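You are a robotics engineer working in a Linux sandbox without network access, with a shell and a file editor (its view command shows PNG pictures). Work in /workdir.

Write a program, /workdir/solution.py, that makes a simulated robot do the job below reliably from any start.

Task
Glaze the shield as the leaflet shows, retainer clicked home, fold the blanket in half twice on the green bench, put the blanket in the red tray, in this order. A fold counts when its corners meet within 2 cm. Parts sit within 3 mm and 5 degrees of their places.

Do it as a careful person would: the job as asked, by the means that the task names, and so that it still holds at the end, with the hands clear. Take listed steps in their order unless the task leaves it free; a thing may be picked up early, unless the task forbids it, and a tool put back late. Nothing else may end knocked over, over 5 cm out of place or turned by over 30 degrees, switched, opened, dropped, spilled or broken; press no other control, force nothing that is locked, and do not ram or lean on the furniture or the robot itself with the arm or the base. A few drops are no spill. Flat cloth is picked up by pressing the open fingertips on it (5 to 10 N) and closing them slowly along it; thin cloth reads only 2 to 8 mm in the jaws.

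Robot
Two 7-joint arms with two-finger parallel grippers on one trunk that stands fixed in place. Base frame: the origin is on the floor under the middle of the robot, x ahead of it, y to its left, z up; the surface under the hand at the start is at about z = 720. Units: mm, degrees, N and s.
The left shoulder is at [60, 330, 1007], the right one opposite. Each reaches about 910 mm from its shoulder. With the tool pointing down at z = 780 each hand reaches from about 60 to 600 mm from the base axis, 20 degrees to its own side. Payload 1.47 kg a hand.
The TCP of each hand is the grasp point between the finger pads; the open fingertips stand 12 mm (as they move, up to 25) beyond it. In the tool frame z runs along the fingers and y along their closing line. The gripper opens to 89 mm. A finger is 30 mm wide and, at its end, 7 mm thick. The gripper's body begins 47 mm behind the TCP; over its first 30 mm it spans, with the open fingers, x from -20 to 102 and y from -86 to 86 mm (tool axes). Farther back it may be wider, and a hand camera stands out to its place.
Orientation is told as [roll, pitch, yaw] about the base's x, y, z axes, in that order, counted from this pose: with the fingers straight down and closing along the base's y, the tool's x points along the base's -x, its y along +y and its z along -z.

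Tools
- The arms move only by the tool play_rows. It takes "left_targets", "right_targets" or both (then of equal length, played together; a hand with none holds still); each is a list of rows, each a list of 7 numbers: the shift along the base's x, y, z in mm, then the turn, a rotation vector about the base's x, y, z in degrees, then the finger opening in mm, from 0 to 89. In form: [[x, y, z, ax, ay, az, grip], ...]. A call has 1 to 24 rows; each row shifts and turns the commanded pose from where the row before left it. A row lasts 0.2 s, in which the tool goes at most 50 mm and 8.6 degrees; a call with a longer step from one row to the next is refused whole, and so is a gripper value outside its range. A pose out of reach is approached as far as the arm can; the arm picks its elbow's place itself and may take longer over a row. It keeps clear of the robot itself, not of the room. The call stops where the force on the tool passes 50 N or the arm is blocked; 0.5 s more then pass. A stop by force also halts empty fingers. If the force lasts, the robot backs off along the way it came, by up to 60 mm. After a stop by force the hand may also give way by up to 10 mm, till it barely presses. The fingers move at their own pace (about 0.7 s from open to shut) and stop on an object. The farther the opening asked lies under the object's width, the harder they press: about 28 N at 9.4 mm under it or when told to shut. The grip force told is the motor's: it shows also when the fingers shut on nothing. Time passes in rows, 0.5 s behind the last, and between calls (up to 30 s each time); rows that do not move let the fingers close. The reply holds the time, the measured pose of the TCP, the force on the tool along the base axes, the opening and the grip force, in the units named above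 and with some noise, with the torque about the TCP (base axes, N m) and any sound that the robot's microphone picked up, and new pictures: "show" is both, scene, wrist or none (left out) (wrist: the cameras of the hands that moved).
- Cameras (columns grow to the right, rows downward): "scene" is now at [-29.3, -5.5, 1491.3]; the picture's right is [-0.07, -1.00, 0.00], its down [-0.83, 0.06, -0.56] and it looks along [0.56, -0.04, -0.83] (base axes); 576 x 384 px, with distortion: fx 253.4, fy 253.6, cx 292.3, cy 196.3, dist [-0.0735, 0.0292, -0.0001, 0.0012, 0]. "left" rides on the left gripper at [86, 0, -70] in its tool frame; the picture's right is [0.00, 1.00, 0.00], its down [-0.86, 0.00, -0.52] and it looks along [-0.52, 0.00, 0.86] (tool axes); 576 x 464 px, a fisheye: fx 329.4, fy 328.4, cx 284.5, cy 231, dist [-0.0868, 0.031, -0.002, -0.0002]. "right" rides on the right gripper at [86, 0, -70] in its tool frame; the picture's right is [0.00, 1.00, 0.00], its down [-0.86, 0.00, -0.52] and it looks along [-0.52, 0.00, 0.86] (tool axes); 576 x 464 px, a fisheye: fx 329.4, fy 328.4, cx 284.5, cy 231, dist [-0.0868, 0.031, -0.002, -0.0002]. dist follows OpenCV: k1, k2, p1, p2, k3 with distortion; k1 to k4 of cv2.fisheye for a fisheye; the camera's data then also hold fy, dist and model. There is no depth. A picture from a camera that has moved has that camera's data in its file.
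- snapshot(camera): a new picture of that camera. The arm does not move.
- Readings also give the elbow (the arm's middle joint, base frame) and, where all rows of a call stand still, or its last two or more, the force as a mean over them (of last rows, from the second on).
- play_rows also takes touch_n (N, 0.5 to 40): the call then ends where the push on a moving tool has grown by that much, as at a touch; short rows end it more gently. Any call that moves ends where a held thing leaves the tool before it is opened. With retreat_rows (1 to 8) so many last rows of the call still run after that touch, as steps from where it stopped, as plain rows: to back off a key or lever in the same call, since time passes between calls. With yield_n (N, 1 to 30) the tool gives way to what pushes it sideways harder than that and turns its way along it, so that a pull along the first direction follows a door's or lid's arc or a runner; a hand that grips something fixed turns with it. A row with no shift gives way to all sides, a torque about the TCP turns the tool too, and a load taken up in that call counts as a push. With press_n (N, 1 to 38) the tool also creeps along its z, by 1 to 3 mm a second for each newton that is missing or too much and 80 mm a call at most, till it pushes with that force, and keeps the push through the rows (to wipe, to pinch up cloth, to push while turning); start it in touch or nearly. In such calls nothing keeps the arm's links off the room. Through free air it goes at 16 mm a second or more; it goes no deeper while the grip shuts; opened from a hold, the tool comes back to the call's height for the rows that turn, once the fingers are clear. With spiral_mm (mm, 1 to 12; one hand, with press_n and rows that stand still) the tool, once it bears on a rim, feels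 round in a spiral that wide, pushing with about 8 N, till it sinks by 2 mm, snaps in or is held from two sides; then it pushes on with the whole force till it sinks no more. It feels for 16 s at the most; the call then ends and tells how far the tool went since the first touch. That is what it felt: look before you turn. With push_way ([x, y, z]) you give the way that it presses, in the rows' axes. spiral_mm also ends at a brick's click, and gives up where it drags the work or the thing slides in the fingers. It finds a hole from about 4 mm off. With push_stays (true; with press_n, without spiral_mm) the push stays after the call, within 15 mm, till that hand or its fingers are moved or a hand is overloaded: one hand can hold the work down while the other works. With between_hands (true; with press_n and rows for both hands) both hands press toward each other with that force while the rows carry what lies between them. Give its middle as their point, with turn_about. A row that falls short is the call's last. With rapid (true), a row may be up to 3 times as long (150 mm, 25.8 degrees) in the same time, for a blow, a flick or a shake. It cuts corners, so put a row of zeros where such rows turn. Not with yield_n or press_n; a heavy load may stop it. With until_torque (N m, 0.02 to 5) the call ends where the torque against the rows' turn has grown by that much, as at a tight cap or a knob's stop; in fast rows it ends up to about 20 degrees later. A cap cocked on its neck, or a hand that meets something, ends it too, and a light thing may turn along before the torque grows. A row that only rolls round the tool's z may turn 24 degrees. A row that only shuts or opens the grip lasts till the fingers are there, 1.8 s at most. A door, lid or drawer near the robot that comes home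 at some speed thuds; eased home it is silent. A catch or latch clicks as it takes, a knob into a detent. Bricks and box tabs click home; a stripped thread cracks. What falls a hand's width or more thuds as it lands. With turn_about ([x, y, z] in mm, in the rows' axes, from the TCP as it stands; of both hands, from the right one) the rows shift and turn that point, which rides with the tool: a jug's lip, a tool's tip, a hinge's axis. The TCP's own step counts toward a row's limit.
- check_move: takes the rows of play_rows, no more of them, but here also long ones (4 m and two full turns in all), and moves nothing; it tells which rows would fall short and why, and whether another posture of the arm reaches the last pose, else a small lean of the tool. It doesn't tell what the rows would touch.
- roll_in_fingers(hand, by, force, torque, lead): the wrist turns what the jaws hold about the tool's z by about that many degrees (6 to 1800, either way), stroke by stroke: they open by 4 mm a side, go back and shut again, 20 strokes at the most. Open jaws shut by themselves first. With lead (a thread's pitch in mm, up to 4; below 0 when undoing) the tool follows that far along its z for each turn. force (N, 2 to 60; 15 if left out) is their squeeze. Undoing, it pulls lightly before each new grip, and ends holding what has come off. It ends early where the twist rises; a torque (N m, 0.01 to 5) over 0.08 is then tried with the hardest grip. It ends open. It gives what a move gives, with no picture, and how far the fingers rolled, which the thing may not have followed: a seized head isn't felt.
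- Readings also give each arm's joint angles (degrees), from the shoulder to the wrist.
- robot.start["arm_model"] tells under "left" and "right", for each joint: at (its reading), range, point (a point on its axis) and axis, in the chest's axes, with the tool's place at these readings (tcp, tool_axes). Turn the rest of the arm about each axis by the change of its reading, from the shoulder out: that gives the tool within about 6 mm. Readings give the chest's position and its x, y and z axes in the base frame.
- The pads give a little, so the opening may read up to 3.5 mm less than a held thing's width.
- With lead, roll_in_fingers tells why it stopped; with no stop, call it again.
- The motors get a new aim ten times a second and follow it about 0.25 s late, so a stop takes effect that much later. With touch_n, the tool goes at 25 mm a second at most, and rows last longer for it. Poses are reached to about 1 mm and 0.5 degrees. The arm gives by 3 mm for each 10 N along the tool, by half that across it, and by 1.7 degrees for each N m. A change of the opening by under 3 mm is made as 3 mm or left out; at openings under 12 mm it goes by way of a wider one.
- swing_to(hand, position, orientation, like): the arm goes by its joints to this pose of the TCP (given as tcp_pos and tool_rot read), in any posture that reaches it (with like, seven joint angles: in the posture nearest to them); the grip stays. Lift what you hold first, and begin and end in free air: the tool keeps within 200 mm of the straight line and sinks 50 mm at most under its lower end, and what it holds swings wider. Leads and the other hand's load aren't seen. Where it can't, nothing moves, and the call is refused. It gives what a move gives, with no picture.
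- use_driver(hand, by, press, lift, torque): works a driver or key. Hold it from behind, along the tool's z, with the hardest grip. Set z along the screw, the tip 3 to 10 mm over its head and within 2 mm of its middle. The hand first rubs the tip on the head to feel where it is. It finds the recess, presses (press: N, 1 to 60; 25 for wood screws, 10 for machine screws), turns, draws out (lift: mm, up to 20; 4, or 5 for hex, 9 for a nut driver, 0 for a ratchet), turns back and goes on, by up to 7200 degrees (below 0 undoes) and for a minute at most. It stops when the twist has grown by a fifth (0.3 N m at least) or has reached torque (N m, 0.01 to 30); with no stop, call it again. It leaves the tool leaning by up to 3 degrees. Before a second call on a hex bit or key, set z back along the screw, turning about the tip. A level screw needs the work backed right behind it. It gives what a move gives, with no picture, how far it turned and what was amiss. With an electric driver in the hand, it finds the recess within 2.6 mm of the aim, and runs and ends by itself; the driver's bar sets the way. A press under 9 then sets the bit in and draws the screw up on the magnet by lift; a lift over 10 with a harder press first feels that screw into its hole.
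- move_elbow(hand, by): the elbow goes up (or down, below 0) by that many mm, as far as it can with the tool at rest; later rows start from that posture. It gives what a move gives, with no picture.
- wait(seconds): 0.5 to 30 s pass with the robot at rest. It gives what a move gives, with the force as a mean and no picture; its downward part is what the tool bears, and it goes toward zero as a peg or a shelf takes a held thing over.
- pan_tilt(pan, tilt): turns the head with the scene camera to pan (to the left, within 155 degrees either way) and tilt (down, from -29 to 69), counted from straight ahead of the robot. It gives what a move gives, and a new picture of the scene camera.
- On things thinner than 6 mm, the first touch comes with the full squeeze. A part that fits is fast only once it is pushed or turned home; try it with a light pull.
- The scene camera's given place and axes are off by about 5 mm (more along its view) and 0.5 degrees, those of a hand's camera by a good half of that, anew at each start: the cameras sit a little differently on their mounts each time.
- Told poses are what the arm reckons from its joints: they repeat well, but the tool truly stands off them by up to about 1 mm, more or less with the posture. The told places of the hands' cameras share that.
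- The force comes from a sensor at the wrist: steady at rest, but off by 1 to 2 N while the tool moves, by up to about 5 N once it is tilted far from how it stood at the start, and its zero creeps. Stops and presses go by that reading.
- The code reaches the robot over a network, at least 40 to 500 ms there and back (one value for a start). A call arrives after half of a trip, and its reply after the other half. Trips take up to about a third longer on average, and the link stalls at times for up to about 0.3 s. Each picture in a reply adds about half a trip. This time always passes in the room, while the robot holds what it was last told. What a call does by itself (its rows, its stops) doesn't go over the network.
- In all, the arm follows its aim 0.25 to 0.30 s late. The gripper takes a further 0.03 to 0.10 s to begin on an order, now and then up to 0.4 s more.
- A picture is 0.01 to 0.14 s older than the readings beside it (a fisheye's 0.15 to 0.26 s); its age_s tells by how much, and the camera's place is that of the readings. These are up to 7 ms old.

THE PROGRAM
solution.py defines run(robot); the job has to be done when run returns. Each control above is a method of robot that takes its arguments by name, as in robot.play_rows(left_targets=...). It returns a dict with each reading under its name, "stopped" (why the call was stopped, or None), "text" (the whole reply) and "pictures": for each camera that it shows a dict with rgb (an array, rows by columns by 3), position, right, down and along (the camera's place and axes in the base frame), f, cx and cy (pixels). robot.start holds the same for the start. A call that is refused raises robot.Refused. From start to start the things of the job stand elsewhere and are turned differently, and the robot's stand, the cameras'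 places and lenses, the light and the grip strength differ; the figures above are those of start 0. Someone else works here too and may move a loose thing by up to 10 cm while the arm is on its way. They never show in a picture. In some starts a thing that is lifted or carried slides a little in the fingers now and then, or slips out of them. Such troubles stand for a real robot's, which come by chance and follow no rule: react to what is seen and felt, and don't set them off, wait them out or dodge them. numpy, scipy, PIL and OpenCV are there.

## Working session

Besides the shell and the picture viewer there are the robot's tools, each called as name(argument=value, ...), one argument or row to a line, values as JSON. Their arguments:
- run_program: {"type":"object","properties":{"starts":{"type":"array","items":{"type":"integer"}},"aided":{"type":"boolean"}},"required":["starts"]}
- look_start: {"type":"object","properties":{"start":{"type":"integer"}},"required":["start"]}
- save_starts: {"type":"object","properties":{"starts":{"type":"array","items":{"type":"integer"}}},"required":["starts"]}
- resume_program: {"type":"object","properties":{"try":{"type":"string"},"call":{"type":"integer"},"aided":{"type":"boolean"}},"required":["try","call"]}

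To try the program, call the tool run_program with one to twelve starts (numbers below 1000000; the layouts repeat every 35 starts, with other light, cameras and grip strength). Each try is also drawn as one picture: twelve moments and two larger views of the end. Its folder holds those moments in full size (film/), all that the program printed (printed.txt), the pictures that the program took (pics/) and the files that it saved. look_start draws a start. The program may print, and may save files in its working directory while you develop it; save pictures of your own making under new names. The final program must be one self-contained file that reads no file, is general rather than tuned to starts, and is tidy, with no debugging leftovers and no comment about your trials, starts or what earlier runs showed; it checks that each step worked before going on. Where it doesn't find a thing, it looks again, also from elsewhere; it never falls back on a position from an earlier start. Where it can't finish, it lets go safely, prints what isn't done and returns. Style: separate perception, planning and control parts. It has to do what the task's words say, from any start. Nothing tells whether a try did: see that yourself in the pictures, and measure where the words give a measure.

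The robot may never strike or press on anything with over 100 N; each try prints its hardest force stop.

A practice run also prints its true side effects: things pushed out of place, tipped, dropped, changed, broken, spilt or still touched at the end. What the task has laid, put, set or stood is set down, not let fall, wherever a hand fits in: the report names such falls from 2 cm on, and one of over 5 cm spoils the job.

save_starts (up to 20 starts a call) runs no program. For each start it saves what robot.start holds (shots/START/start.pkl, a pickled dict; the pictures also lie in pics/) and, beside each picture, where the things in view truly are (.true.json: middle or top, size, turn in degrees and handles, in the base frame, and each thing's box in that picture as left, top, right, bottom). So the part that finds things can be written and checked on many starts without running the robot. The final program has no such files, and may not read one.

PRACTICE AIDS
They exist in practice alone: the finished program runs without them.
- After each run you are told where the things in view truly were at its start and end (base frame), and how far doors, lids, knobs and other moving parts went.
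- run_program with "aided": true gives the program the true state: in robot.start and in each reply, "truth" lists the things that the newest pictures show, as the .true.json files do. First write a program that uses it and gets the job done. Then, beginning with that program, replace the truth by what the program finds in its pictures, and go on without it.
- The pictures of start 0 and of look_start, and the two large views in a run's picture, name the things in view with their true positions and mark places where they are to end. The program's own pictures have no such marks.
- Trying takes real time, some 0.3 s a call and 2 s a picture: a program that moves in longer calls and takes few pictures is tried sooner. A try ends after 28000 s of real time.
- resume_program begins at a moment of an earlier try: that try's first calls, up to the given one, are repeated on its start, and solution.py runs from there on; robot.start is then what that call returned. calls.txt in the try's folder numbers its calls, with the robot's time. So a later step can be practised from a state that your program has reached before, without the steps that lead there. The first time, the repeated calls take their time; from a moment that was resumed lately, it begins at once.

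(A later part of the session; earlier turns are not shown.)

```bash
cd /workdir && cat src/i_glaze.py src/g_glplan.py
```

```text
class Glazier:
    """Fills the shield's pocket with the left hand. Heights in the pocket are counted from its rim."""

    HAND = "left"
    ORDER = ("cover", "filter", "cover", "retainer")
    CARRY_Z = BENCH_Z + 78
    ATTEMPTS = 20

    def __init__(self, hands):
        self.hands, self.bench, self.pocket, self.stand = hands, None, None, None
        self.rim_z = RIM_Z

    def glaze(self):
        self.find_pocket()
        self.calibrate_camera()
        self.calibrate_fingers()
        floor = -POCKET_DEPTH
        for kind in self.ORDER:
            floor = self.fit_part(kind, floor)

    def fit_part(self, kind, floor):
        """Brings one part to its seat, from wherever it lies or falls; returns the new height of the stack."""
        home, hint, in_the_way, misses = None, None, False, 0
        for _ in range(self.ATTEMPTS):
            part = self.find_part(kind, hint, in_the_way)
            if home is None:
                self.stand = part if on_stand(part, self.pocket) else self.stand
                home = self.stand if is_thin(part) and self.stand is not None else part
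            held = self.pick(part, misses, home)
            misses = misses + 1 if held is None else 0
            inserted = held is not None and self.deliver(kind, held, floor, home)
            hint, in_the_way = self.hands.tips(self.HAND), False
            note("ATTEMPT", kind, misses, held is not None, inserted, hint)
            if inserted and kind == "retainer" and self.clicked():
                return floor + PART_SIZE[kind][2]
            if beyond_shell(self.pocket, hint) < 30:
                if not inserted:
                    self.check_pocket()
                rise = self.feel_stack() - floor
                note("RISE", kind, rise)
                if kind == "retainer":
                    seated = abs(rise - PART_SIZE[kind][2]) < 2.3 and self.press_home()
                else:
                    seated = abs(rise - PART_SIZE[kind][2]) < 1.0
                self.rise()
                if seated:
                    return floor + rise
                in_the_way = rise > 1.0
        raise Trouble(f"the {kind} would not go into the shield")

    def holding(self):
        return 43 < self.hands.width(self.HAND) < 54 and self.hands.grip[self.HAND] < 43

    def clicked(self):
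        return any(word in sound for sound in self.hands.sounds for word in ("snap", "click"))

    def pocket_yaw(self):
        yaw = workable_yaw(self.HAND, self.pocket.centre, self.pocket.yaw, 90)
        self.pocket = self.pocket.facing(yaw)
        return yaw

    def look_at(self, target, height, yaw=180.0, aside=0.0):
        pose = looking_at(self.HAND, at(target, BENCH_Z), height, yaw, aside)
        if self.holding():
            self.hands.go(self.HAND, pose, rest=3, show="wrist")
            return self.hands.view(self.HAND)
        return self.hands.look_from(self.HAND, pose, grip=max(self.hands.grip[self.HAND], 60))

    def measure_pocket(self, guess):
        yaw = workable_yaw(self.HAND, guess.centre, guess.yaw, 90)
        view = self.look_at(guess.centre, 110, yaw, 80 * self.holding())
        box, _, share = fit_box([view], "pocket", self.bench, guess, [12, 12, 3 * (self.pocket is None), 0, 0, 5])
        note("pocket", box.centre, box.yaw, share)
        return Box.level(at(box.centre, self.rim_z), box.yaw, box.size).facing(yaw), share

    def find_pocket(self):
        places = [(520, 330), (620, 150), (620, 480), (500, -50)]
        for place in places if self.pocket is None else [self.pocket.centre] + places:
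            view = self.look_at(place, 380 if self.pocket is None else 200, aside=80 * self.holding())
            self.bench = bench_colour(view) if self.bench is None else self.bench
            if self.bench is None:
                continue
            for _, box in candidates([view], "pocket", self.bench, Grid(view.origin, 400, 2.0), [self.rim_z],
                                     least=0.25)[:2]:
                if within_reach(self.HAND, Pose(box.centre, 0)):
                    box, share = self.measure_pocket(box)
                    if share > (0.7 if self.pocket is None else 0.45):
                        self.pocket = box
                        return
        raise Trouble("the shield's pocket was not found")

    def check_pocket(self):
        """Makes sure that the pocket, which a part may partly hide, is still in its place."""
        box, share = self.measure_pocket(self.pocket)
        if share > 0.7:
            self.pocket = box
        elif share < 0.25:
            self.find_pocket()

    def calibrate_camera(self):
        """Looks at the pocket from several sides to learn how the camera sits on its mount."""
        for _ in range(3):
            yaw = self.pocket_yaw()
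            views = [self.look_at(self.pocket.centre, *where)
                     for where in ((130, yaw, 60), (110, yaw + 90), (100, yaw + 180), (80, yaw))]
            pocket, mount, share = fit_box(views, "pocket", self.bench, self.pocket, [10, 10, 0, 0, 0, 5],
                                           [3, 3, 3, 0.4, 0.4, 0.4])
            note("calibrated", pocket.centre, pocket.yaw, mount, share)
            if share > 0.85:
                self.hands.remount(self.HAND, mount)
                self.pocket = pocket
                return
            self.find_pocket()
        raise Trouble("the pocket could not be measured")

    def calibrate_fingers(self):
        """Feels the empty pocket's ledge, so that the camera and the fingertips count heights alike."""
        for _ in range(3):
            error = self.feel_stack() + POCKET_DEPTH
            self.rise()
            note("fingers", error)
            if abs(error) < 4.5:
                self.rim_z += error
                self.pocket = self.pocket._replace(centre=at(self.pocket.centre, self.rim_z))
                self.hands.remount(self.HAND, np.r_[self.hands.mounts[self.HAND][1] @ (0, 0, -error), 0, 0, 0])
                return
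            self.find_pocket()
        raise Trouble("the pocket's ledge could not be felt")

    def feel_stack(self):
        """Sets the fingertips on the margins of what lies in the pocket and returns its height."""
        hands, hand = self.hands, self.HAND
        rim = Pose(self.pocket.centre, self.pocket_yaw()).shifted(dz=tip_reach(40))
        above = hands.pose(hand).p[2] - rim.p[2]
        hands.go(hand, rim.shifted(dz=np.clip(above, 4, 22) if above < 15 else 22), step=25)
        hands.set_grip({hand: 40}, rest=0)
        hands.go(hand, rim.shifted(dz=-POCKET_DEPTH - 6), step=3, touch_n=3, rest=2)
        pose = hands.pose(hand)
        note("felt", pose.p - rim.p, hands.width(hand), hands.force(hand))
        return pose.p[2] - tip_reach(hands.width(hand)) - self.rim_z

    def find_part(self, kind, hint, on_pocket):
        """Looks where the part was last, then all round the shield, and measures it from close by."""
        middle = self.pocket.centre[:2]
        places = [(middle + shift, height) for shift, height in
                  (((-110, -110), 290), ((-110, 60), 240), ((-60, -300), 290), ((60, -100), 330), ((-120, -30), 170))]
        if hint is not None:
            places = [(hint, 190), (hint, 130)] + places
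        for place, height in places:
            view = self.look_at(place, height)
            found = candidates([view], kind, self.bench, Grid(place, 1.1 * height + 40, 2.0),
                               BENCH_Z + np.array([4, 14, 26]), least=0.4 if hint is None else 0.25)
            found = [(score, box) for score, box in found[:8] if self.may_lie(box, on_pocket, 10)]
            if hint is not None:
                found.sort(key=lambda pair: np.linalg.norm((pair[1].centre - hint)[:2]) - 200 * pair[0])
            note("candidates", kind, [(round(float(s), 2), b.centre.round().tolist()) for s, b in found[:4]])
            for _, box in found[:3]:
                part = self.measure_part(kind, box)
                if part is not None and self.may_lie(part, on_pocket, 0):
                    return part
        raise Trouble(f"no {kind} was found")

    def may_lie(self, box, on_pocket, doubt):
        """Whether a part can lie there, given whether the fingers felt one in the pocket's way."""
        off = np.linalg.norm(self.pocket.local(box.centre)[:2])
        reachable = np.linalg.norm(box.centre[:2] - shoulder(self.HAND)[:2]) > 200
        return off < 85 + doubt if on_pocket else off > 15 - doubt and reachable

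    def measure_part(self, kind, box):
        yaw = workable_yaw(self.HAND, box.centre, box.yaw, 180)
        views = [self.look_at(box.centre, box.centre[2] - BENCH_Z + 105, yaw, aside) for aside in (-35, 35)]
        part, share = locate_part(views, kind, self.bench, box)
        note("measured", kind, None if part is None else (part.centre, round(part.yaw, 1), round(part.tilt, 1)), share)
        return part if share > 0.6 else None

    def pick(self, part, misses, home):
        """Grips the part by its long edges and lifts it a little; returns how it lies in the hand, or None."""
        hands, hand = self.hands, self.HAND
        grasps = plan_grasps(hand, part, self.pocket)
        choice = misses % (len(grasps) + 1)
        if choice == len(grasps):
            self.drag(part, drag_shift(part, self.pocket, home))
            return None
        pose = grasps[choice]
        back = -pose.axes[:, 2]
        hands.go(hand, pose.shifted(*(55 * back)), pose.shifted(*(16 * back)), grip=60, step=25, rest=1)
        touched = hands.go(hand, pose, step=2.5, touch_n=3, rest=1)
        short = (hands.pose(hand).p - pose.p) @ back
        if short < 12:
            hands.set_grip({hand: 38}, rate=6, **({"press_n": 8} if touched else {}))
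        note("grip", choice, len(grasps), part.local(pose.p), pose.lean, bool(touched), short, hands.width(hand), hands.force(hand))
        if self.holding():
            held = in_tool(hands.pose(hand), part)
            hands.go(hand, hands.pose(hand).shifted(dz=20), step=20)
            if self.holding():
                return held._replace(centre=held.centre * (1, 0, 1))
        self.let_go()
        return None

    def drag(self, part, shift):
        """Slides a part along under the shut fingertips."""
        hands, hand = self.hands, self.HAND
        pose = reaching(hand, part.centre, workable_yaw(hand, part.centre, part.yaw, 180))
        hands.go(hand, pose.shifted(dz=50), pose.shifted(dz=14), grip=14, step=25, rest=1)
        hands.go(hand, pose.shifted(dz=-12), step=3, touch_n=3)
        hands.go(hand, hands.pose(hand).shifted(*shift), step=8, press_n=4)
        note("dragged", shift, hands.force(hand))
        self.rise()

    def rise(self):
        for least in (25, 0):
            pose = self.hands.pose(self.HAND)
            if least or pose.p[2] < self.CARRY_Z - 3:
                self.hands.go(self.HAND, pose.with_z(max(pose.p[2] + least, self.CARRY_Z)), step=25)

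    def let_go(self):
        self.hands.set_grip({self.HAND: 58}, rate=10)
        self.rise()

    def convey(self, held, centre, yaw, **options):
        """Takes the held part, level and clear of the shell's rim, to above a place; it turns only there."""
        hands, hand = self.hands, self.HAND
        now = hands.pose(hand)
        start, z = in_room(now, held), self.CARRY_Z - tip_reach(GRIP_WIDTH) + held.size[2] / 2
        lengthwise = start.axes[:2, 0] * np.clip((centre - start.centre)[:2] @ start.axes[:2, 0], -45, 45)
        way = [now.shifted(dz=max(z - start.centre[2], 0))]
        way += [tool_for(held, at(place, z), turn([0, 0, angle]), angle)
                for place, angle in ((start.centre[:2] + lengthwise, now.yaw), (centre, now.yaw), (centre, yaw))]
        hands.go(hand, *way, step=35, **options)

    def deliver(self, kind, held, floor, home):
        """Takes a held part into the pocket, and tells whether it went in; one held askew goes back home."""
        hands, hand = self.hands, self.HAND
        for _ in range(3):
            if self.holding() and held_squarely(held):
                held = self.carry(kind, held)
            if self.holding() and held_squarely(held):
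                if self.insert(kind, held, floor):
                    hands.set_grip({hand: 58}, rate=10)
                    pose = hands.pose(hand)
                    self.pocket = self.pocket._replace(centre=at(in_room(pose, held).centre, self.rim_z))
                    if kind == "retainer":
                        self.rise()
                    else:
                        hands.go(hand, pose.with_z(self.rim_z + tip_reach(40) + 4))
                    return True
                self.rise()
        if self.holding():
            self.put_back(held, home)
        return False

    def carry(self, kind, held):
        """Brings the part over the pocket and measures both."""
        for _ in range(3):
            yaw = self.pocket_yaw()
            if self.holding():
                self.convey(held, self.pocket.point([36, 0, 0]), yaw, rest=3, show="wrist")
            if not self.holding():
                break
            view, pose = self.hands.view(self.HAND), self.hands.pose(self.HAND)
            part, share = locate_held(view, kind, self.bench, in_room(pose, held))
            held = in_tool(pose, part) if share > 0.5 else held
            pocket, _, seen = fit_box([view], "pocket", self.bench, self.pocket, [6, 6, 0, 0, 0, 2],
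                                      usable=lambda marks: marks[:, 0] < -NOTCH)
            note("carry", held.centre, Rotation.from_matrix(TOOL_DOWN @ held.axes).as_rotvec(degrees=True), share,
                 "over", overhang(held), "pocket", pocket.centre - self.pocket.centre, pocket.yaw, seen)
            if seen > 0.7:
                self.pocket = pocket
            if seen > 0.7 or not held_squarely(held):
                break
            self.find_pocket()
        return held

    def insert(self, kind, held, floor):
        """Lowers the held part into the pocket; tells whether it came down between the walls."""
        hands, hand = self.hands, self.HAND
        path = insertion_path(self.pocket, held, floor, hands.pose(hand).yaw)
        hands.go(hand, path[0].shifted(dz=10), path[0], step=20, rest=1)
        if not self.holding():
            return False
        stopped = hands.go(hand, *path[1:], step=1.4, twist=1.1, touch_n=6)
        bottom = self.pocket.local(in_room(hands.pose(hand), held).point([0, 0, -held.size[2] / 2]))
        note("inserted", stopped and stopped[:60], "gap", bottom[2] - floor, bottom, hands.force(hand))
        if not self.holding() or bottom[2] > min(floor + max(overhang(held), 1.0) + 2.5, -1.0):
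            return False
        if kind == "retainer":
            self.press_home()
        return True

    def press_home(self):
        self.hands.sounds.clear()
        self.hands.rest(self.HAND, 14, press_n=35)
        note("press", self.hands.force(self.HAND), self.hands.sounds)
        return self.clicked()

    def put_back(self, held, home):
        """Sets the held part down level where it came from, to be gripped anew."""
        hands, hand = self.hands, self.HAND
        now = hands.pose(hand)
        yaw = workable_yaw(hand, home.centre, home.yaw, now.yaw)
        pose = tool_for(held, home.centre, turn([0, 0, yaw]), yaw)
        if np.linalg.norm((pose.p - now.p)[:2]) > 50:
            self.convey(held, home.centre, yaw)
        if self.holding():
            hands.go(hand, pose.shifted(dz=22), pose.shifted(dz=10), step=25)
        if self.holding():
            hands.go(hand, pose.shifted(dz=-15), step=2.5, touch_n=3)
        self.let_go()


PLAY = 0.5
GRIP_WIDTH = 50.0
FINGER_HALF = 15.0
STAND_Z = BENCH_Z + 13.0


def beyond_shell(pocket, points):
    """How far outside the rim of the shield's hollow shell these points lie, seen from above."""
    along, back, _ = np.moveaxis(pocket.local(points) * (1, np.sign(pocket.axes[0, 1]), 1), -1, 0)
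    along, back = np.abs(along) - 47, np.abs(back - 42) - 69
    return np.hypot(np.maximum(along, 0), np.maximum(back, 0)) + np.minimum(np.maximum(along, back), 0) - 55


def shield_height(pocket, points):
    """How high the shell and the pocket's walls stand under these points."""
    gap, local = beyond_shell(pocket, points), np.abs(pocket.local(points)[..., :2])
    on_wall = np.abs((local - pocket.size[:2] / 2).max(-1) + 1.5) < 2.0
    shell = np.where(gap < 3, BENCH_Z + 6 + 37 * ramp(gap, -32, 0), 0.0)
    return np.where(on_wall & (local[..., 0] > NOTCH), pocket.centre[2], shell)


def is_thin(part):
    return part.size[2] < 8


def on_stand(part, pocket):
    """Whether a lens lies level on its rib, with room under both its long edges."""
    return (is_thin(part) and part.tilt < 4 and abs(part.centre[2] - STAND_Z) < 3.5
            and beyond_shell(pocket, part.centre) > 30)


def grasp_pose(hand, part, shift, sink, dip):
    """The fingers astride the part's long edges, `shift` from its middle and `sink` below its underside.

    With `dip` they lean about their closing line, so that a corner of each gets right down to the ground."""
    pitch = np.clip(np.degrees(np.arcsin(part.axes[2, 0])), -25, 25)
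    uphill_back = part.yaw + 180 * (pitch > 0)
    middle = middle_yaw(hand, part.centre)
    yaw = workable_yaw(hand, part.centre, part.yaw, middle + wrap(uphill_back - middle) * (abs(pitch) > 8))
    lean = towards(part.yaw) * pitch * (abs(pitch) > 2) + towards(yaw) * dip
    pose = Pose(part.point([shift, 0, 0]) + at(towards(yaw), 0) * FINGER_HALF * (dip > 0), yaw, lean)
    sink += max((part.point([shift, side, -part.size[2] / 2]) - pose.p) @ pose.axes[:, 2] for side in (-25, 25))
    return pose.shifted(*(pose.axes[:, 2] * (sink - tip_reach(GRIP_WIDTH))))


def plan_grasps(hand, part, pocket):
    """Grips at which the fingers clear the shield, the best first."""
    thin, seated = is_thin(part), on_stand(part, pocket)
    rolled = thin and part.tilt >= 4 and beyond_shell(pocket, part.centre) > 0
    dip = 15.0 * (thin and part.tilt < 4 and not seated)
    x, y = np.meshgrid(np.arange(-16, 16.1, 2), np.r_[-39:-24:1.0, 25:40:1.0])

    def clash(shift):
        pose = grasp_pose(hand, part, shift, 0.0 if thin else -8.0, dip)
        soles = pose.p + np.dstack([x, y, np.full(x.shape, tip_reach(GRIP_WIDTH))]) @ pose.axes.T
        return (shield_height(pocket, soles) - soles[..., 2]).max()

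    def merit(shift):
        return -max(clash(shift), -3) - 0.03 * abs(shift) + 3 * (rolled and abs(shift) > 54)

    shifts = []
    for shift in sorted(range(-56, 57, 4), key=merit, reverse=True):
        if clash(shift) < 1.5 and all(abs(shift - other) > 20 for other in shifts):
            shifts.append(shift)
    sink = -5.0 if not thin else 2.0 if seated else 6.0
    return [grasp_pose(hand, part, shift, sink, dip) for shift in shifts[:3]]


def drag_shift(part, pocket, home):
    """The way to slide a part that cannot be gripped where it lies."""
    if beyond_shell(pocket, part.centre) < 0:
        return 25 * unit((pocket.centre - part.centre)[:2])
    if is_thin(part) and 8 < np.linalg.norm((home.centre - part.centre)[:2]) < 70:
        return (home.centre - part.centre)[:2]
    ways = [towards(angle) for angle in range(0, 360, 15)]
    return 45 * max(ways, key=lambda way: beyond_shell(pocket, part.centre + at(10 * way, 0)))


def in_tool(pose, part):
    """The part in the tool's axes, its long axis pointing away from the camera."""
    part = part.facing(pose.yaw)
    return Box((part.centre - pose.p) @ pose.axes, pose.axes.T @ part.axes, part.size)


def in_room(pose, held):
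    return Box(pose.p + pose.axes @ held.centre, pose.axes @ held.axes, held.size)


def tool_for(held, centre, axes, near_yaw):
    """The tool's pose that puts the held part there."""
    tool_axes = axes @ held.axes.T
    return Pose.of(centre - tool_axes @ held.centre, tool_axes, near_yaw)


def overhang(held):
    """How far the fingertips stand out under the held part."""
    return max(tip_reach(GRIP_WIDTH) - held.point([0, side, -held.size[2] / 2])[2] for side in (-25, 25))


def held_squarely(held):
    """Whether the fingers would pass through the pocket's notches and bring the part down to its seat."""
    slant = np.degrees(np.arccos(min(abs(held.axes[2, 2]), 1)))
    return abs(held.centre[0]) < 3.0 and slant < 5 and overhang(held) < 4.3


def insertion_path(pocket, held, floor, yaw):
    """One corner dips into the pocket and slides into the pocket's corner; then the part is levelled and sunk."""
    corner = held.size / 2 * (-1, 1, -1)

    def tool(inset, height, pitch, roll):
        axes = pocket.axes @ turn([-roll, -pitch, 0])
        place = pocket.point([corner[0] - PLAY + inset, corner[1] + PLAY - inset, height])
        return tool_for(held, place - axes @ corner, axes, yaw)

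    return [tool(2.0, 5, 2.5, 5), tool(2.0, -3, 2.5, 5), tool(-0.6, -3, 2.5, 5), tool(-0.8, -3, 0, 5),
            tool(-1.0, -3, 0, 0), tool(-0.6, floor - 3, 0, 0)]
```

```bash
cd /workdir && cat src/d_outline.py src/b_cam.py
```

```text
Vertex = namedtuple("Vertex", "xy inward angle blunt runs index")
Grip = namedtuple("Grip", "xy inward kind")
End = namedtuple("End", "corners sides cuts")
Patch = namedtuple("Patch", "centre axis size fill")
TRAY_HALF = 135.0
TRAY_RIM_Z = BENCH_Z + 35


class Layout(namedtuple("Layout", "front left tray")):
    """The bench's front edge, and the things and the tray that bound the free strip of bench on either side."""

    @property
    def right(self):
        return self.tray.centre[1] + TRAY_HALF * np.abs(self.tray.axis).sum()

    @property
    def middle(self):
        return (np.clip(self.left, self.right + 400, self.right + 500) + self.right) / 2

    def place(self, depth, aside=0.0):
        return np.array([self.front + depth, self.middle + aside])

    def outside_tray(self, xy):
        """How far a place lies outside the tray's walls; below zero within them."""
        beyond = np.abs(np.array([self.tray.axis, across(self.tray.axis)]) @ (xy - self.tray.centre)) - TRAY_HALF
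        return np.linalg.norm(np.maximum(beyond, 0)) + min(beyond.max(), 0)

    def room(self, xy):
        return min(self.outside_tray(xy), self.left + 10 - xy[1])


def opened(mask, radius):
    return cv2.morphologyEx(mask.astype(np.uint8), cv2.MORPH_OPEN, disc(radius)) > 0


def enclose(grid, mask):
    """The smallest rectangle round a mask: its middle, its longer axis, its measures and how full it is."""
    centre, size, angle = cv2.minAreaRect(grid.xy[mask].astype(np.float32))
    size = np.array(size) + grid.step
    return Patch(np.array(centre), towards(angle + 90 * (size[1] > size[0])), np.sort(size)[::-1],
                 mask.sum() * grid.step ** 2 / size.prod())


def find_tray(view, z):
    grid = Grid(view.origin[:2] + (150, 0), (400, 700), 3.0)
    red = largest_blob(opened(colour_classes(view.top(grid, z))["red"], 1))
    return grid, red if red.sum() * grid.step ** 2 > 9000 else None


def find_layout(view):
    grid, tray = find_tray(view, BENCH_Z)
    classes = colour_classes(view.top(grid, BENCH_Z))
    bench = opened(classes["bench"], 2)
    columns = np.flatnonzero(bench.sum(0) > 30)
    first = bench.argmax(0)[columns]
    shown = view.top(grid, BENCH_Z).max(-1)[np.maximum(first - 6, 0), columns] > 12
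    if tray is None or shown.sum() < 40:
        return None
    front, right = np.percentile(grid.xy[first[shown], 0, 0], 30), np.percentile(grid.xy[tray][:, 1], 99.5)
    near = (grid.xy[..., 0] > front + 15) & (grid.xy[..., 0] < front + 420) & (grid.xy[..., 1] > right + 200)
    blanket = ndimage.binary_dilation(largest_blob(opened(classes["cloth"], 1)), disc(5))
    others = grid.xy[opened(classes["cloth"] | classes["mat"], 1) & near & ~blanket][:, 1]
    left = np.percentile(others, 1) if len(others) > 60 else right + 480
    left = np.clip(left, right + 380, right + 600)
    return Layout(front, left, enclose(*find_tray(view, TRAY_RIM_Z)))


class Outline:
    """The blanket's outline on the bench, with its corners and straight edges."""

    SPACING = 2.0

    def __init__(self, view, grid, layout, z=BENCH_Z + 2):
        self.grid, self.top = grid, view.top(grid, z)
        classes = colour_classes(self.top)
        x, y = np.moveaxis(grid.xy, -1, 0)
        lens_stand = (y > layout.left) & (x < layout.front + 150)
        self.mask = ndimage.binary_fill_holes(largest_blob(opened(classes["cloth"] & ~lens_stand, 2.0 / grid.step)))
        self.area = self.mask.sum() * grid.step ** 2
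        self.rim, self.seen, self.vertices = np.zeros((0, 2)), np.zeros(0, bool), []
        if self.area > 300:
            self.centre = grid.xy[self.mask].mean(0)
            self._trace(classes["bench"] | classes["red"] | classes["mat"] | (x < layout.front))
            self._find_vertices()

    def _trace(self, ground):
        contours = cv2.findContours(self.mask.astype(np.uint8), cv2.RETR_EXTERNAL, cv2.CHAIN_APPROX_NONE)[0]
        rim = ndimage.gaussian_filter1d(self.grid.place(max(contours, key=len)[:, 0, ::-1]), 1.0, axis=0, mode="wrap")
        if cv2.contourArea(rim.astype(np.float32), oriented=True) < 0:
            rim = rim[::-1]
        closed = np.vstack([rim, rim[:1]])
        length = np.r_[0, np.cumsum(np.linalg.norm(np.diff(closed, axis=0), axis=1))]
        marks = np.arange(0, length[-1], self.SPACING)
        self.rim = np.column_stack([np.interp(marks, length, closed[:, k]) for k in (0, 1)])
        gap = ndimage.distance_transform_edt(~ndimage.binary_opening(ground)) * self.grid.step
        self.seen = ndimage.map_coordinates(gap, self.grid.cell(self.rim).T, order=1) < 9

    def stretch(self, index, first, last):
        """Rim points from `first` to `last` mm beyond the rim point `index`."""
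        steps = np.linspace(first, last, int(abs(last - first) / self.SPACING) + 1) / self.SPACING
        return self.rim[(index + np.round(steps).astype(int)) % len(self.rim)]

    def run(self, index, way, slack=7.0):
        """How far the rim goes on straight from a rim point."""
        points = self.stretch(index, 0, way * min(420, len(self.rim) * self.SPACING / 2)) - self.rim[index]
        for count in range(8, len(points), 2):
            bow = np.abs(points[:count] @ across(unit(points[count]))).max()
            if bow > slack or not self.seen[(index + way * count) % len(self.rim)]:
                break
        return float(np.linalg.norm(points[min(count, len(points) - 1) - 2]))

    def _find_vertices(self):
        back, ahead = (np.roll(self.rim, way * 11, 0) - self.rim for way in (1, -1))
        bend = wrap(np.degrees(np.arctan2(ahead[:, 1], ahead[:, 0]) - np.arctan2(-back[:, 1], -back[:, 0])))
        peaks = (bend == ndimage.maximum_filter1d(bend, 25, mode="wrap")) & (bend > 28)
        for index in np.flatnonzero(peaks & (ndimage.uniform_filter1d(self.seen * 1.0, 17, mode="wrap") > 0.8)):
            lines = [fit_line(self.stretch(index, way * 8, way * 44)) for way in (-1, 1)]
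            angle = (heading(lines[0][1]) - heading(lines[1][1])) % 360
            meet = cross_lines(*lines) if 30 < angle < 150 else self.rim[index]
            blunt = float(np.linalg.norm(meet - self.rim[index]))
            self.vertices.append(Vertex(meet if blunt < 5 else self.rim[index],
                                        towards(heading(lines[1][1]) + angle / 2), angle, blunt,
                                        (self.run(index, -1), self.run(index, 1)), index))

    @property
    def found(self):
        return self.area > 8000

    @property
    def patch(self):
        return enclose(self.grid, self.mask)

    def edge_grip(self, index, kind="edge"):
        middle, way = fit_line(self.stretch(index, -26, 26))
        return Grip(middle, across(way), kind)

    def grip_near(self, grip, scope=50.0):
        """The same place on the rim as this outline shows it, or None."""
        if grip.kind == "corner":
            near = [v for v in self.vertices
                    if np.linalg.norm(v.xy - grip.xy) < scope and v.inward @ grip.inward > 0.6 and v.angle < 150]
            if near:
                best = min(near, key=lambda v: np.linalg.norm(v.xy - grip.xy) + 0.5 * v.angle)
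                return Grip(best.xy, best.inward, "corner")
        for index in np.argsort(np.linalg.norm(self.rim - grip.xy, axis=1)):
            if np.linalg.norm(self.rim[index] - grip.xy) > scope:
                break
            if self.seen[index] and self.edge_grip(index).inward @ grip.inward > 0.5:
                return self.edge_grip(index)
        return None

    def end(self, way):
        """The straight edge that faces this way: where it meets the sides, how they run, what the corners lack."""
        def outermost(angle):
            depth = self.rim @ towards(angle)
            return np.flatnonzero(self.seen & (depth > np.percentile(depth, 96) - 7))

        if not self.found:
            return None
        angle = max(way + np.arange(-36, 37), key=lambda angle: len(outermost(angle)))
        on_edge = outermost(angle)
        if len(on_edge) * self.SPACING < 150:
            return None
        along = self.rim[on_edge] @ across(towards(angle))
        edge, found = fit_line(self.rim[on_edge[np.argsort(along)]]), []
        for index, step in ((on_edge[along.argmin()], -1), (on_edge[along.argmax()], 1)):
            beyond = self.stretch(index, 0, 400 * step)
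            depth = np.maximum.accumulate((edge[0] - beyond) @ across(-edge[1]))
            points = beyond[(depth > 62) & (depth < 170)]
            if len(points) < 30:
                return None
            side = fit_line(points)
            if np.abs((points - side[0]) @ across(side[1])).max() > 7 or abs(side[1] @ edge[1]) > 0.3:
                return None
            corner = cross_lines(edge, side)
            found.append((corner, side[1], np.linalg.norm(self.rim - corner, axis=1).min()))
        found.sort(key=lambda entry: -entry[0][1])
        return End(*(dict(zip(HANDS, column)) for column in zip(*found)))


def fit_line(points):
    """A point of the best line, and its direction from the first point to the last."""
    middle = points.mean(0)
    way = np.linalg.svd(points - middle, full_matrices=False)[2][0]
    return middle, way if way @ (points[-1] - points[0]) >= 0 else -way


def cross_lines(first, second):
    (p, u), (q, v) = first, second
    return p + u * ((q - p) @ across(v)) / (u @ across(v))


# -------------------------------------------------------------- perception

class Grid:
    """A level window on the bench, as a picture whose rows run along `ahead` and columns to its left."""

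    def __init__(self, centre, half, step, yaw=0.0):
        self.centre, self.step = np.array(centre[:2], float), step
        self.axes = np.array([towards(yaw), towards(yaw + 90)])
        self.shape = tuple(2 * int(round(h / step)) + 1 for h in np.broadcast_to(half, 2))
        self.middle = (np.array(self.shape) - 1) / 2
        self.xy = self.place(np.moveaxis(np.indices(self.shape), 0, -1))

    def place(self, cell):
        return self.centre + ((np.asarray(cell, float) - self.middle) * self.step) @ self.axes

    def cell(self, xy):
        return (np.asarray(xy, float)[..., :2] - self.centre) @ self.axes.T / self.step + self.middle

    def points(self, z):
        return np.dstack([self.xy, np.full(self.shape, float(z))])


class View:
    """One picture with its camera model."""

    def __init__(self, picture):
        self.rgb = np.asarray(picture["rgb"], np.float32)
        self.origin = np.array(picture["position"], float)
        u, _, vt = np.linalg.svd(np.array([picture["right"], picture["down"], picture["along"]], float))
        self.axes = u @ vt
        self.focal = np.array([picture["f"], picture.get("fy", picture["f"])], float)
        self.centre = np.array([picture["cx"], picture["cy"]], float)
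        self.dist = np.array(picture.get("dist", np.zeros(5)), float)
        self.fisheye = picture.get("model") == "fisheye"

    def remounted(self, mount):
        """The same picture from a camera shifted (mm) and turned (degrees) along its own axes."""
        other = copy.copy(self)
        other.origin, other.axes = self.origin + mount[:3] @ self.axes, turn(mount[3:]) @ self.axes
        return other

    def project(self, points):
        x, y, z = np.moveaxis((np.asarray(points, float) - self.origin) @ self.axes.T, -1, 0)
        k = self.dist
        if self.fisheye:
            r = np.hypot(x, y) + 1e-9
            t = np.minimum(np.arctan2(r, z), 1.5)
            gain = t * (1 + t ** 2 * (k[0] + t ** 2 * (k[1] + t ** 2 * (k[2] + t ** 2 * k[3])))) / r
            flat = x * gain, y * gain
        else:
            x, y = (np.clip(v / np.maximum(z, 1e-3), -2, 2) for v in (x, y))
            r2 = x * x + y * y
            gain = 1 + r2 * (k[0] + r2 * (k[1] + r2 * k[4]))
            flat = (x * gain + 2 * k[2] * x * y + k[3] * (r2 + 2 * x * x),
                    y * gain + 2 * k[3] * x * y + k[2] * (r2 + 2 * y * y))
        return np.stack(flat, -1) * self.focal + self.centre

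    def sample(self, points, image=None):
        """The picture's values at a 2-d array of points; zero outside the picture."""
        uv = self.project(points).astype(np.float32)
        return cv2.remap(self.rgb if image is None else image, uv[..., 0], uv[..., 1], cv2.INTER_LINEAR)

    def top(self, grid, z, image=None):
        return self.sample(grid.points(z), image)


def hues(rgb, blur=0.8):
    """Log ratios of red to green and of green to blue, and the brightness."""
    soft = cv2.GaussianBlur(rgb, (0, 0), blur) + 3.0
    logs = np.log(soft)
    return logs[..., 0] - logs[..., 1], logs[..., 1] - logs[..., 2], soft.max(-1)


def colour_classes(rgb):
    """Masks of the bench's, the blanket's, the tray's, the mat's and the retainer's colours."""
    rg, gb, bright = hues(rgb)
    lit = bright > 22
    green = lit & (rg < 0.02) & (gb > 0.14) & (gb < 0.6)
    if green.sum() > 0.03 * green.size:
        rg = rg - np.clip(np.median(rg[green]) + 0.13, -0.1, 0.1)
        gb = gb - np.clip(np.median(gb[green]) - 0.31, -0.1, 0.1)
        lit = bright > np.where(rg > 0.2, 0.55, 0.35) * np.median(bright[green])
    yellow = lit & (gb > 0.75) & (rg < 0.42) & (gb > 0.45 + 2.2 * rg)
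    red = lit & (rg > 0.75) & (gb < 0.62 * rg)
    mat = lit & (rg > 0.36) & (rg <= 0.75) & (gb < 0.62 * rg)
    cloth = lit & (rg > 0.2) & (rg + gb > 0.56) & ~yellow & ~red & ~mat
    bench = lit & (rg <= 0.2) & (gb - rg > 0.22) & (gb < 0.75)
    return dict(bench=bench, cloth=cloth, red=red, mat=mat, yellow=yellow)


def disc(radius):
    size = 2 * int(round(radius)) + 1
    return cv2.getStructuringElement(cv2.MORPH_ELLIPSE, (size, size))


def largest_blob(mask):
    labels, count = ndimage.label(mask)
    if not count:
        return mask
    return labels == 1 + np.argmax(np.bincount(labels.ravel())[1:])
```

```bash
cd /workdir && grep -n "^#" runs/026_start41/calls.log | head -5; grep -A1 "^#" runs/026_start41/calls.log | grep -E "^#|^    l" | paste - - | awk '{print}' | cut -c1-260 | sed -n 1,75p
```

```text
1:#1 swing_to {'hand': 'right'} t=2.7 w=4(+3)
4:#2 swing_to {'hand': 'left'} t=6.4 w=9(+5)
6:#3 play_rows {'rapid': True, 'show': 'wrist'} t=8.3 w=15(+7)
8:#4 play_rows {'rapid': True, 'show': 'wrist'} t=11.4 w=22(+6)
10:#5 play_rows {'rapid': True, 'show': 'wrist'} t=13.1 w=27(+5)
#1 swing_to {'hand': 'right'} t=2.7 w=4(+3)	#2 swing_to {'hand': 'left'} t=6.4 w=9(+5)
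    l n=0 p[440.3, 419.9, 1079.7] r[0.1, 0.1, 179.9] F[-0.1, -0.1, 0.2] w88.8/0.0 q[-12 -17  -1 116   0  81 -13]	#3 play_rows {'rapid': True, 'show': 'wrist'} t=8.3 w=15(+7)
    l n=6 p[613.8, 329.7, 1100.4] r[0.0, 0.0, -180.0] F[-0.2, 0.5, 0.4] w88.8/0.1 q[-5 17  6 74 -2 90  1]	#4 play_rows {'rapid': True, 'show': 'wrist'} t=11.4 w=22(+6)
    l n=8 p[558.3, 380.6, 830.4] r[-0.3, -0.2, 90.0] F[-0.1, 0.3, 0.3] w88.8/0.1 q[-16  17  11 120  -5  43 -92]	#5 play_rows {'rapid': True, 'show': 'wrist'} t=13.1 w=27(+5)
    l n=4 p[500.3, 371.7, 849.5] r[0.2, -0.2, 90.1] F[0.0, 0.4, 0.5] w88.8/0.1 q[-17   5  12 132  -2  43 -94]	#6 play_rows {'rapid': True, 'show': 'wrist'} t=15.5 w=33(+5)
    l n=8 p[545.5, 364.8, 829.9] r[0.1, 0.3, 179.8] F[0.2, 0.0, -0.3] w88.8/0.0 q[ -8  14   4 124  -1  42  -3]	#7 play_rows {'rapid': True, 'show': 'wrist'} t=18.0 w=39(+7)
    l n=8 p[560.0, 347.2, 820.6] r[-0.1, 0.0, -90.2] F[0.3, 0.5, 0.1] w88.8/0.0 q[  5  18  -8 121   3  42  86]	#8 play_rows {'rapid': True, 'show': 'wrist'} t=21.2 w=47(+7)
    l n=12 p[559.4, 391.4, 799.2] r[0.2, 0.0, 90.1] F[-0.3, 0.3, 0.0] w88.8/0.1 q[-27  22  20 120 -12  40 -89]	#9 play_rows {} t=22.6 w=49(+2)
    l n=2 p[558.1, 365.5, 790.0] r[-0.4, -0.1, 90.1] F[0.3, 0.0, 0.3] w88.8/0.1 q[-24  22  20 122 -12  38 -85]	#10 play_rows {} t=23.9 w=51(+2)
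    l n=1 p[557.8, 365.7, 789.8] r[-0.4, 0.0, 90.1] F[0.2, 0.2, 0.1] w40.3/0.0 q[-24  22  20 122 -12  38 -85]	#11 play_rows {'touch_n': 3} t=27.4 w=55(+5)
    l n=16 p[558.3, 366.2, 758.2] r[0.1, 0.0, 90.2] F[-0.7, 0.3, 1.0] w40.3/0.0 q[-23  27  19 121 -15  34 -83]	#12 play_rows {} t=28.5 w=58(+2)
    l n=2 p[557.7, 365.4, 798.2] r[0.1, 0.0, 90.1] F[0.0, 0.1, 0.1] w40.3/0.0 q[-24  21  21 121 -12  39 -86]	#13 play_rows {'rapid': True, 'show': 'wrist'} t=30.8 w=62(+4)
    l n=8 p[505.6, 256.4, 1010.1] r[0.1, 0.1, 179.8] F[-0.2, 0.6, 0.0] w60.5/0.1 q[-14  -5  22 115   2  70   7]	#14 play_rows {'rapid': True, 'show': 'wrist'} t=34.9 w=72(+7)
    l n=8 p[372.2, 473.4, 851.1] r[0.0, 0.0, -170.0] F[0.1, 0.2, 0.3] w60.5/0.0 q[-27 -13   2 152   1  41 -15]	#15 play_rows {'rapid': True, 'show': 'wrist'} t=36.5 w=75(+3)
    l n=4 p[384.6, 404.2, 851.1] r[0.0, 0.0, -170.0] F[-0.2, 0.4, -0.3] w60.5/0.1 q[-21 -16   9 154   4  42  -6]	#16 play_rows {} t=39.4 w=78(+2)
    l n=6 p[377.2, 446.7, 769.0] r[0.0, -0.1, -171.1] F[0.0, 0.0, -0.1] w60.5/0.0 q[-25   0   4 156   0  24 -11]	#17 play_rows {'touch_n': 3} t=41.7 w=80(+2)
    l n=8 p[377.3, 445.7, 753.5] r[0.0, -0.1, -171.0] F[0.0, -0.2, 0.0] w60.5/0.0 q[-24   4   4 156  -1  20 -10]	#18 play_rows {} t=44.1 w=83(+4)
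    l n=5 p[377.1, 445.4, 753.6] r[0.0, -0.1, -171.1] F[0.1, 0.0, 0.2] w50.0/26.9 q[-24   4   4 156  -1  20 -10]	#19 play_rows {} t=45.0 w=85(+1)
    l n=1 p[376.6, 445.3, 774.2] r[0.0, -0.1, -171.1] F[0.2, 0.4, 0.4] w50.0/26.9 q[-24  -1   4 156   0  24 -11]	#20 play_rows {'show': 'wrist'} t=49.7 w=92(+8)
    l n=23 p[558.6, 401.9, 795.8] r[-0.3, -0.4, 104.7] F[-0.1, 0.2, 0.1] w39.3/0.1 q[-32  23  24 120 -15  39 -73]	#21 play_rows {'rapid': True, 'show': 'wrist'} t=51.4 w=96(+4)
    l n=4 p[557.7, 379.6, 830.0] r[-0.2, -0.1, 90.2] F[-0.2, 0.2, -0.1] w60.5/0.1 q[-34  19  29 120 -13  44 -86]	#22 play_rows {} t=52.6 w=98(+2)
    l n=2 p[558.4, 365.9, 791.0] r[0.2, 0.0, 90.1] F[0.7, -0.8, 0.1] w60.5/0.1 q[-31  24  28 121 -17  39 -82]	#23 play_rows {} t=53.8 w=100(+2)
    l n=1 p[557.6, 366.0, 790.9] r[0.1, 0.0, 90.1] F[0.1, -0.4, 0.1] w40.3/0.0 q[-31  24  28 121 -17  39 -82]	#24 play_rows {'touch_n': 3} t=56.4 w=104(+4)
    l n=15 p[558.1, 365.9, 771.1] r[0.1, 0.0, 90.1] F[0.5, 0.2, 0.9] w40.3/0.3 q[-30  26  26 121 -19  37 -81]	#25 play_rows {} t=57.5 w=106(+2)
    l n=2 p[558.0, 365.6, 797.6] r[0.1, 0.0, 90.0] F[-0.1, 0.2, 0.0] w40.3/0.2 q[-31  23  28 121 -16  40 -82]	#26 play_rows {'rapid': True, 'show': 'wrist'} t=59.9 w=109(+3)
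    l n=8 p[576.5, 401.9, 910.3] r[0.1, 0.2, 179.8] F[-0.1, 0.1, -0.1] w60.5/0.1 q[-22  13  16 111  -4  56  -5]	#27 play_rows {'rapid': True, 'show': 'wrist'} t=62.5 w=114(+4)
    l n=7 p[595.3, 404.9, 851.3] r[-0.1, -0.1, 105.1] F[0.0, -0.1, 0.4] w60.5/0.0 q[-31  23  25 109 -13  50 -74]	#28 play_rows {'rapid': True, 'show': 'wrist'} t=64.2 w=117(+3)
    l n=4 p[526.7, 386.8, 851.0] r[-0.1, -0.1, 105.2] F[0.3, -0.2, -0.2] w60.5/0.1 q[-34  10  28 126  -7  45 -77]	#29 play_rows {} t=67.0 w=120(+3)
    l n=6 p[565.6, 379.6, 779.3] r[0.1, -15.0, 106.6] F[0.6, 0.8, 0.5] w60.5/0.1 q[-20  28  20 114 -32  49 -51]	#30 play_rows {'touch_n': 3} t=69.4 w=123(+2)
    l n=8 p[564.4, 385.1, 765.5] r[0.2, -15.0, 106.1] F[0.4, 0.3, -0.2] w60.5/0.1 q[-20  29  19 114 -34  47 -51]	#31 play_rows {} t=71.6 w=126(+3)
    l n=5 p[564.7, 384.8, 766.0] r[0.2, -15.0, 106.1] F[0.1, 0.7, 2.9] w50.0/27.1 q[-20  29  20 114 -34  47 -51]	#32 play_rows {} t=72.9 w=128(+2)
    l n=1 p[563.7, 385.1, 785.5] r[0.2, -15.0, 106.1] F[0.5, 0.1, -0.2] w50.0/27.1 q[-20  27  20 115 -32  49 -52]	#33 play_rows {} t=77.6 w=134(+6)
    l n=19 p[383.8, 447.6, 796.7] r[0.0, -14.7, -171.3] F[0.0, 0.1, -0.3] w50.0/27.4 q[-32   5  13 141  -5  49  -6]	#34 play_rows {} t=78.8 w=137(+3)
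    l n=2 p[382.2, 446.5, 763.7] r[0.4, -15.1, -171.5] F[0.1, 0.0, -0.3] w50.0/27.5 q[-31  10  12 142  -7  44  -5]	#35 play_rows {'touch_n': 3} t=80.5 w=139(+2)
    l n=10 p[382.4, 447.2, 756.4] r[0.3, -15.2, -171.5] F[-0.2, 0.2, 0.4] w50.0/27.5 q[-35  12  16 142  -8  42  -4]	#36 play_rows {} t=82.1 w=141(+2)
    l n=3 p[382.4, 447.2, 756.3] r[0.4, -15.2, -172.1] F[0.3, 0.0, -0.5] w58.0/0.0 q[-35  12  16 142  -8  42  -4]	#37 play_rows {} t=83.3 w=142(+1)
    l n=2 p[381.5, 446.8, 797.8] r[0.3, -14.9, -172.0] F[0.5, 0.0, 0.0] w58.0/0.1 q[-35   4  17 141  -5  49  -7]	#38 play_rows {'rapid': True, 'show': 'wrist'} t=85.0 w=148(+5)
    l n=5 p[394.4, 446.0, 910.0] r[0.0, -0.1, -179.8] F[0.0, -0.1, 0.0] w61.1/0.0 q[-34 -19  14 145   6  53 -23]	#39 play_rows {'rapid': True, 'show': 'wrist'} t=87.1 w=153(+4)
    l n=4 p[370.7, 478.9, 851.2] r[-0.3, 0.1, -170.3] F[0.0, 0.0, 0.2] w61.1/0.1 q[-37 -14  12 152   4  41 -19]	#40 play_rows {'rapid': True, 'show': 'wrist'} t=88.8 w=156(+3)
    l n=4 p[382.6, 410.9, 850.8] r[0.3, 0.1, -169.8] F[0.2, -0.2, 0.0] w61.1/0.0 q[-31 -16  18 154   8  42 -10]	#41 play_rows {} t=91.6 w=159(+2)
    l n=6 p[377.3, 446.3, 769.9] r[-0.3, -0.2, -171.5] F[0.5, 0.3, 0.4] w61.1/0.1 q[-35   0  15 156  -1  24 -11]	#42 play_rows {'touch_n': 3} t=93.9 w=162(+3)
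    l n=8 p[376.8, 446.1, 752.9] r[0.2, -0.2, -172.1] F[0.2, -0.2, 0.2] w61.1/0.0 q[-35   4  14 156  -2  20 -10]	#43 play_rows {} t=95.9 w=165(+4)
    l n=5 p[376.8, 446.1, 753.0] r[0.2, -0.2, -172.1] F[0.3, -0.1, 0.5] w50.0/26.6 q[-35   4  14 156  -2  20 -10]	#44 play_rows {} t=96.8 w=167(+2)
    l n=1 p[376.2, 446.1, 772.8] r[0.2, -0.1, -172.1] F[0.6, 0.1, 0.1] w50.0/26.6 q[-35   0  15 156   1  24 -13]	#45 play_rows {'show': 'wrist'} t=102.2 w=179(+12)
    l n=23 p[557.9, 401.6, 795.8] r[-0.2, -0.6, 90.0] F[0.0, 0.0, 0.1] w50.0/26.8 q[-42  25  35 120 -23  41 -82]	#46 play_rows {} t=103.8 w=182(+3)
    l n=4 p[556.8, 366.0, 775.1] r[-5.1, -3.1, 89.9] F[0.3, -0.1, 0.2] w50.0/26.7 q[-37  25  33 126 -31  31 -70]	#47 play_rows {'touch_n': 6} t=109.5 w=195(+13)
    l n=24 p[556.1, 364.7, 757.0] r[-0.1, 0.0, 90.1] F[0.1, 0.2, 0.6] w50.0/26.7 q[-38  30  34 121 -28  36 -74]	#48 play_rows {} t=111.0 w=199(+4)
    l n=3 p[556.2, 364.8, 757.0] r[-0.1, -0.1, 90.1] F[0.6, -0.3, 0.2] w58.4/0.0 q[-38  30  34 121 -28  36 -74]	#49 play_rows {} t=112.0 w=200(+1)
    l n=1 p[555.7, 364.9, 772.7] r[-0.1, 0.0, 90.1] F[0.3, 0.0, 0.1] w58.4/0.0 q[-39  28  35 122 -26  38 -76]	#50 play_rows {} t=112.9 w=201(+1)
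    l n=1 p[557.2, 365.0, 773.2] r[-0.1, -0.1, 90.1] F[0.1, 0.3, 0.2] w58.4/0.1 q[-39  28  35 121 -26  38 -76]	#51 play_rows {} t=114.0 w=203(+2)
    l n=1 p[557.2, 365.0, 773.1] r[-0.1, 0.0, 90.1] F[0.0, -0.1, 0.0] w40.3/0.1 q[-39  28  35 121 -26  38 -76]	#52 play_rows {'touch_n': 3} t=116.0 w=206(+3)
    l n=9 p[556.0, 365.3, 760.0] r[-0.1, 0.0, 90.1] F[-0.4, -0.5, 0.5] w40.3/0.1 q[-38  30  34 121 -28  37 -75]	#53 play_rows {} t=117.1 w=209(+3)
    l n=2 p[556.2, 365.6, 798.2] r[0.1, -0.1, 90.1] F[0.4, -0.1, -0.1] w40.3/0.2 q[-40  25  38 121 -23  41 -78]	#54 play_rows {'rapid': True, 'show': 'wrist'} t=119.5 w=213(+4)
    l n=8 p[504.1, 255.6, 1009.8] r[0.1, -0.2, 179.9] F[0.2, 0.0, -0.1] w60.5/0.1 q[-33  -6  40 115   5  70   6]	#55 play_rows {'rapid': True, 'show': 'wrist'} t=123.0 w=219(+4)
    l n=7 p[366.8, 387.5, 829.2] r[-0.2, 0.2, -174.9] F[0.0, -0.7, 0.1] w60.5/0.0 q[-37 -18  29 159  14  38 -16]	#56 play_rows {'rapid': True, 'show': 'wrist'} t=124.6 w=222(+4)
    l n=4 p[373.1, 317.3, 828.8] r[0.0, -0.2, -175.1] F[-0.1, 0.1, 0.3] w60.5/0.1 q[-31 -19  35 158  18  39  -6]	#57 play_rows {} t=128.6 w=229(+4)
    l n=5 p[390.6, 351.0, 769.2] r[0.0, 0.2, -172.8] F[0.2, -0.2, 0.0] w60.5/0.0 q[-39  -1  36 158   1  23   3]	#58 play_rows {'touch_n': 3} t=130.9 w=231(+3)
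    l n=8 p[390.4, 351.0, 753.2] r[0.0, 0.2, -172.8] F[0.2, -0.1, 0.1] w60.5/0.1 q[-39   4  34 158  -6  19   8]	#59 play_rows {} t=132.8 w=235(+3)
    l n=5 p[390.6, 351.1, 753.4] r[0.0, -0.3, -172.8] F[0.0, -0.4, 0.1] w50.0/26.6 q[-39   4  34 157  -6  20   8]	#60 play_rows {} t=133.8 w=236(+1)
    l n=1 p[390.7, 351.3, 773.8] r[0.0, -0.3, -172.8] F[0.5, -0.5, 0.3] w50.0/26.9 q[-39  -2  36 157   2  25   2]	#61 play_rows {'show': 'wrist'} t=137.2 w=242(+6)
    l n=22 p[556.6, 401.8, 795.7] r[-0.1, 0.1, 128.6] F[0.0, 0.3, 0.1] w39.3/0.1 q[-49  28  43 120 -28  42 -40]	#62 play_rows {'rapid': True, 'show': 'wrist'} t=139.1 w=245(+3)
    l n=5 p[556.3, 380.1, 830.2] r[-0.2, 0.0, 90.0] F[0.5, -0.4, -0.4] w60.5/0.0 q[-56  26  53 120 -28  48 -76]	#63 play_rows {} t=140.3 w=246(+1)
    l n=2 p[556.1, 364.8, 790.3] r[0.3, 0.0, 90.0] F[0.3, -0.2, 0.1] w60.5/0.2 q[-50  31  48 120 -34  44 -71]	#64 play_rows {} t=141.4 w=247(+1)
    l n=1 p[556.1, 364.9, 790.5] r[0.3, 0.0, 90.0] F[0.0, -0.1, 0.4] w40.3/0.1 q[-50  31  48 120 -34  44 -71]	#65 play_rows {'touch_n': 3} t=143.8 w=249(+2)
    l n=15 p[556.8, 364.8, 771.7] r[0.3, -0.1, 90.0] F[-0.1, -0.1, 0.9] w40.3/0.0 q[-49  34  47 120 -37  42 -68]	#66 play_rows {} t=145.1 w=250(+1)
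    l n=2 p[556.1, 364.8, 797.7] r[0.2, 0.0, 90.0] F[0.4, -0.1, 0.2] w40.3/0.0 q[-52  30  50 120 -33  45 -71]	#67 play_rows {'rapid': True, 'show': 'wrist'} t=147.4 w=254(+3)
    l n=8 p[575.1, 401.4, 910.6] r[0.0, 0.0, 180.0] F[0.1, -0.2, 0.2] w60.5/0.0 q[-43  16  38 110 -12  57   0]	#68 play_rows {'rapid': True, 'show': 'wrist'} t=149.6 w=258(+4)
    l n=5 p[577.9, 418.1, 851.0] r[0.0, -0.1, 145.2] F[0.1, -0.5, 0.1] w60.5/0.0 q[-48  24  42 113 -20  51 -30]	#69 play_rows {'rapid': True, 'show': 'wrist'} t=151.2 w=261(+3)
    l n=4 p[538.0, 360.0, 850.4] r[-0.3, 0.1, 145.1] F[-0.1, -0.4, 0.2] w60.5/0.0 q[-48  15  46 124 -15  46 -27]	#70 play_rows {} t=154.1 w=266(+4)
    l n=6 p[574.2, 378.6, 781.5] r[0.1, -14.9, 146.5] F[0.6, 0.0, 0.2] w60.5/0.1 q[-32  38  35 102 -33  63 -14]	#71 play_rows {'touch_n': 3} t=156.4 w=268(+2)
    l n=8 p[572.6, 380.8, 766.2] r[0.1, -14.9, 146.5] F[0.5, 0.2, 0.2] w60.5/0.0 q[-32  39  34 103 -34  61 -14]	#72 play_rows {} t=158.6 w=272(+4)
    l n=5 p[572.8, 381.2, 767.9] r[-0.2, -14.9, 146.4] F[1.6, 1.1, 4.3] w50.0/27.3 q[-32  39  34 103 -34  62 -14]	#73 play_rows {} t=159.7 w=274(+2)
    l n=1 p[572.3, 381.1, 786.0] r[0.0, -15.1, 146.4] F[0.6, -0.1, -0.6] w50.0/27.2 q[-32  37  35 103 -32  64 -15]	#74 play_rows {} t=163.2 w=278(+5)
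    l n=13 p[401.7, 352.4, 797.6] r[-0.8, -14.4, -172.9] F[-0.3, 0.1, -0.4] w50.0/27.2 q[-43   5  39 142  -4  49   7]	#75 play_rows {} t=164.3 w=280(+2)
    l n=2 p[401.1, 352.2, 764.8] r[-0.9, -14.3, -173.0] F[0.2, 0.1, -0.3] w50.0/27.0 q[-46  12  41 142 -12  44  12]	#76 play_rows {'touch_n': 3} t=166.0 w=282(+2)
```

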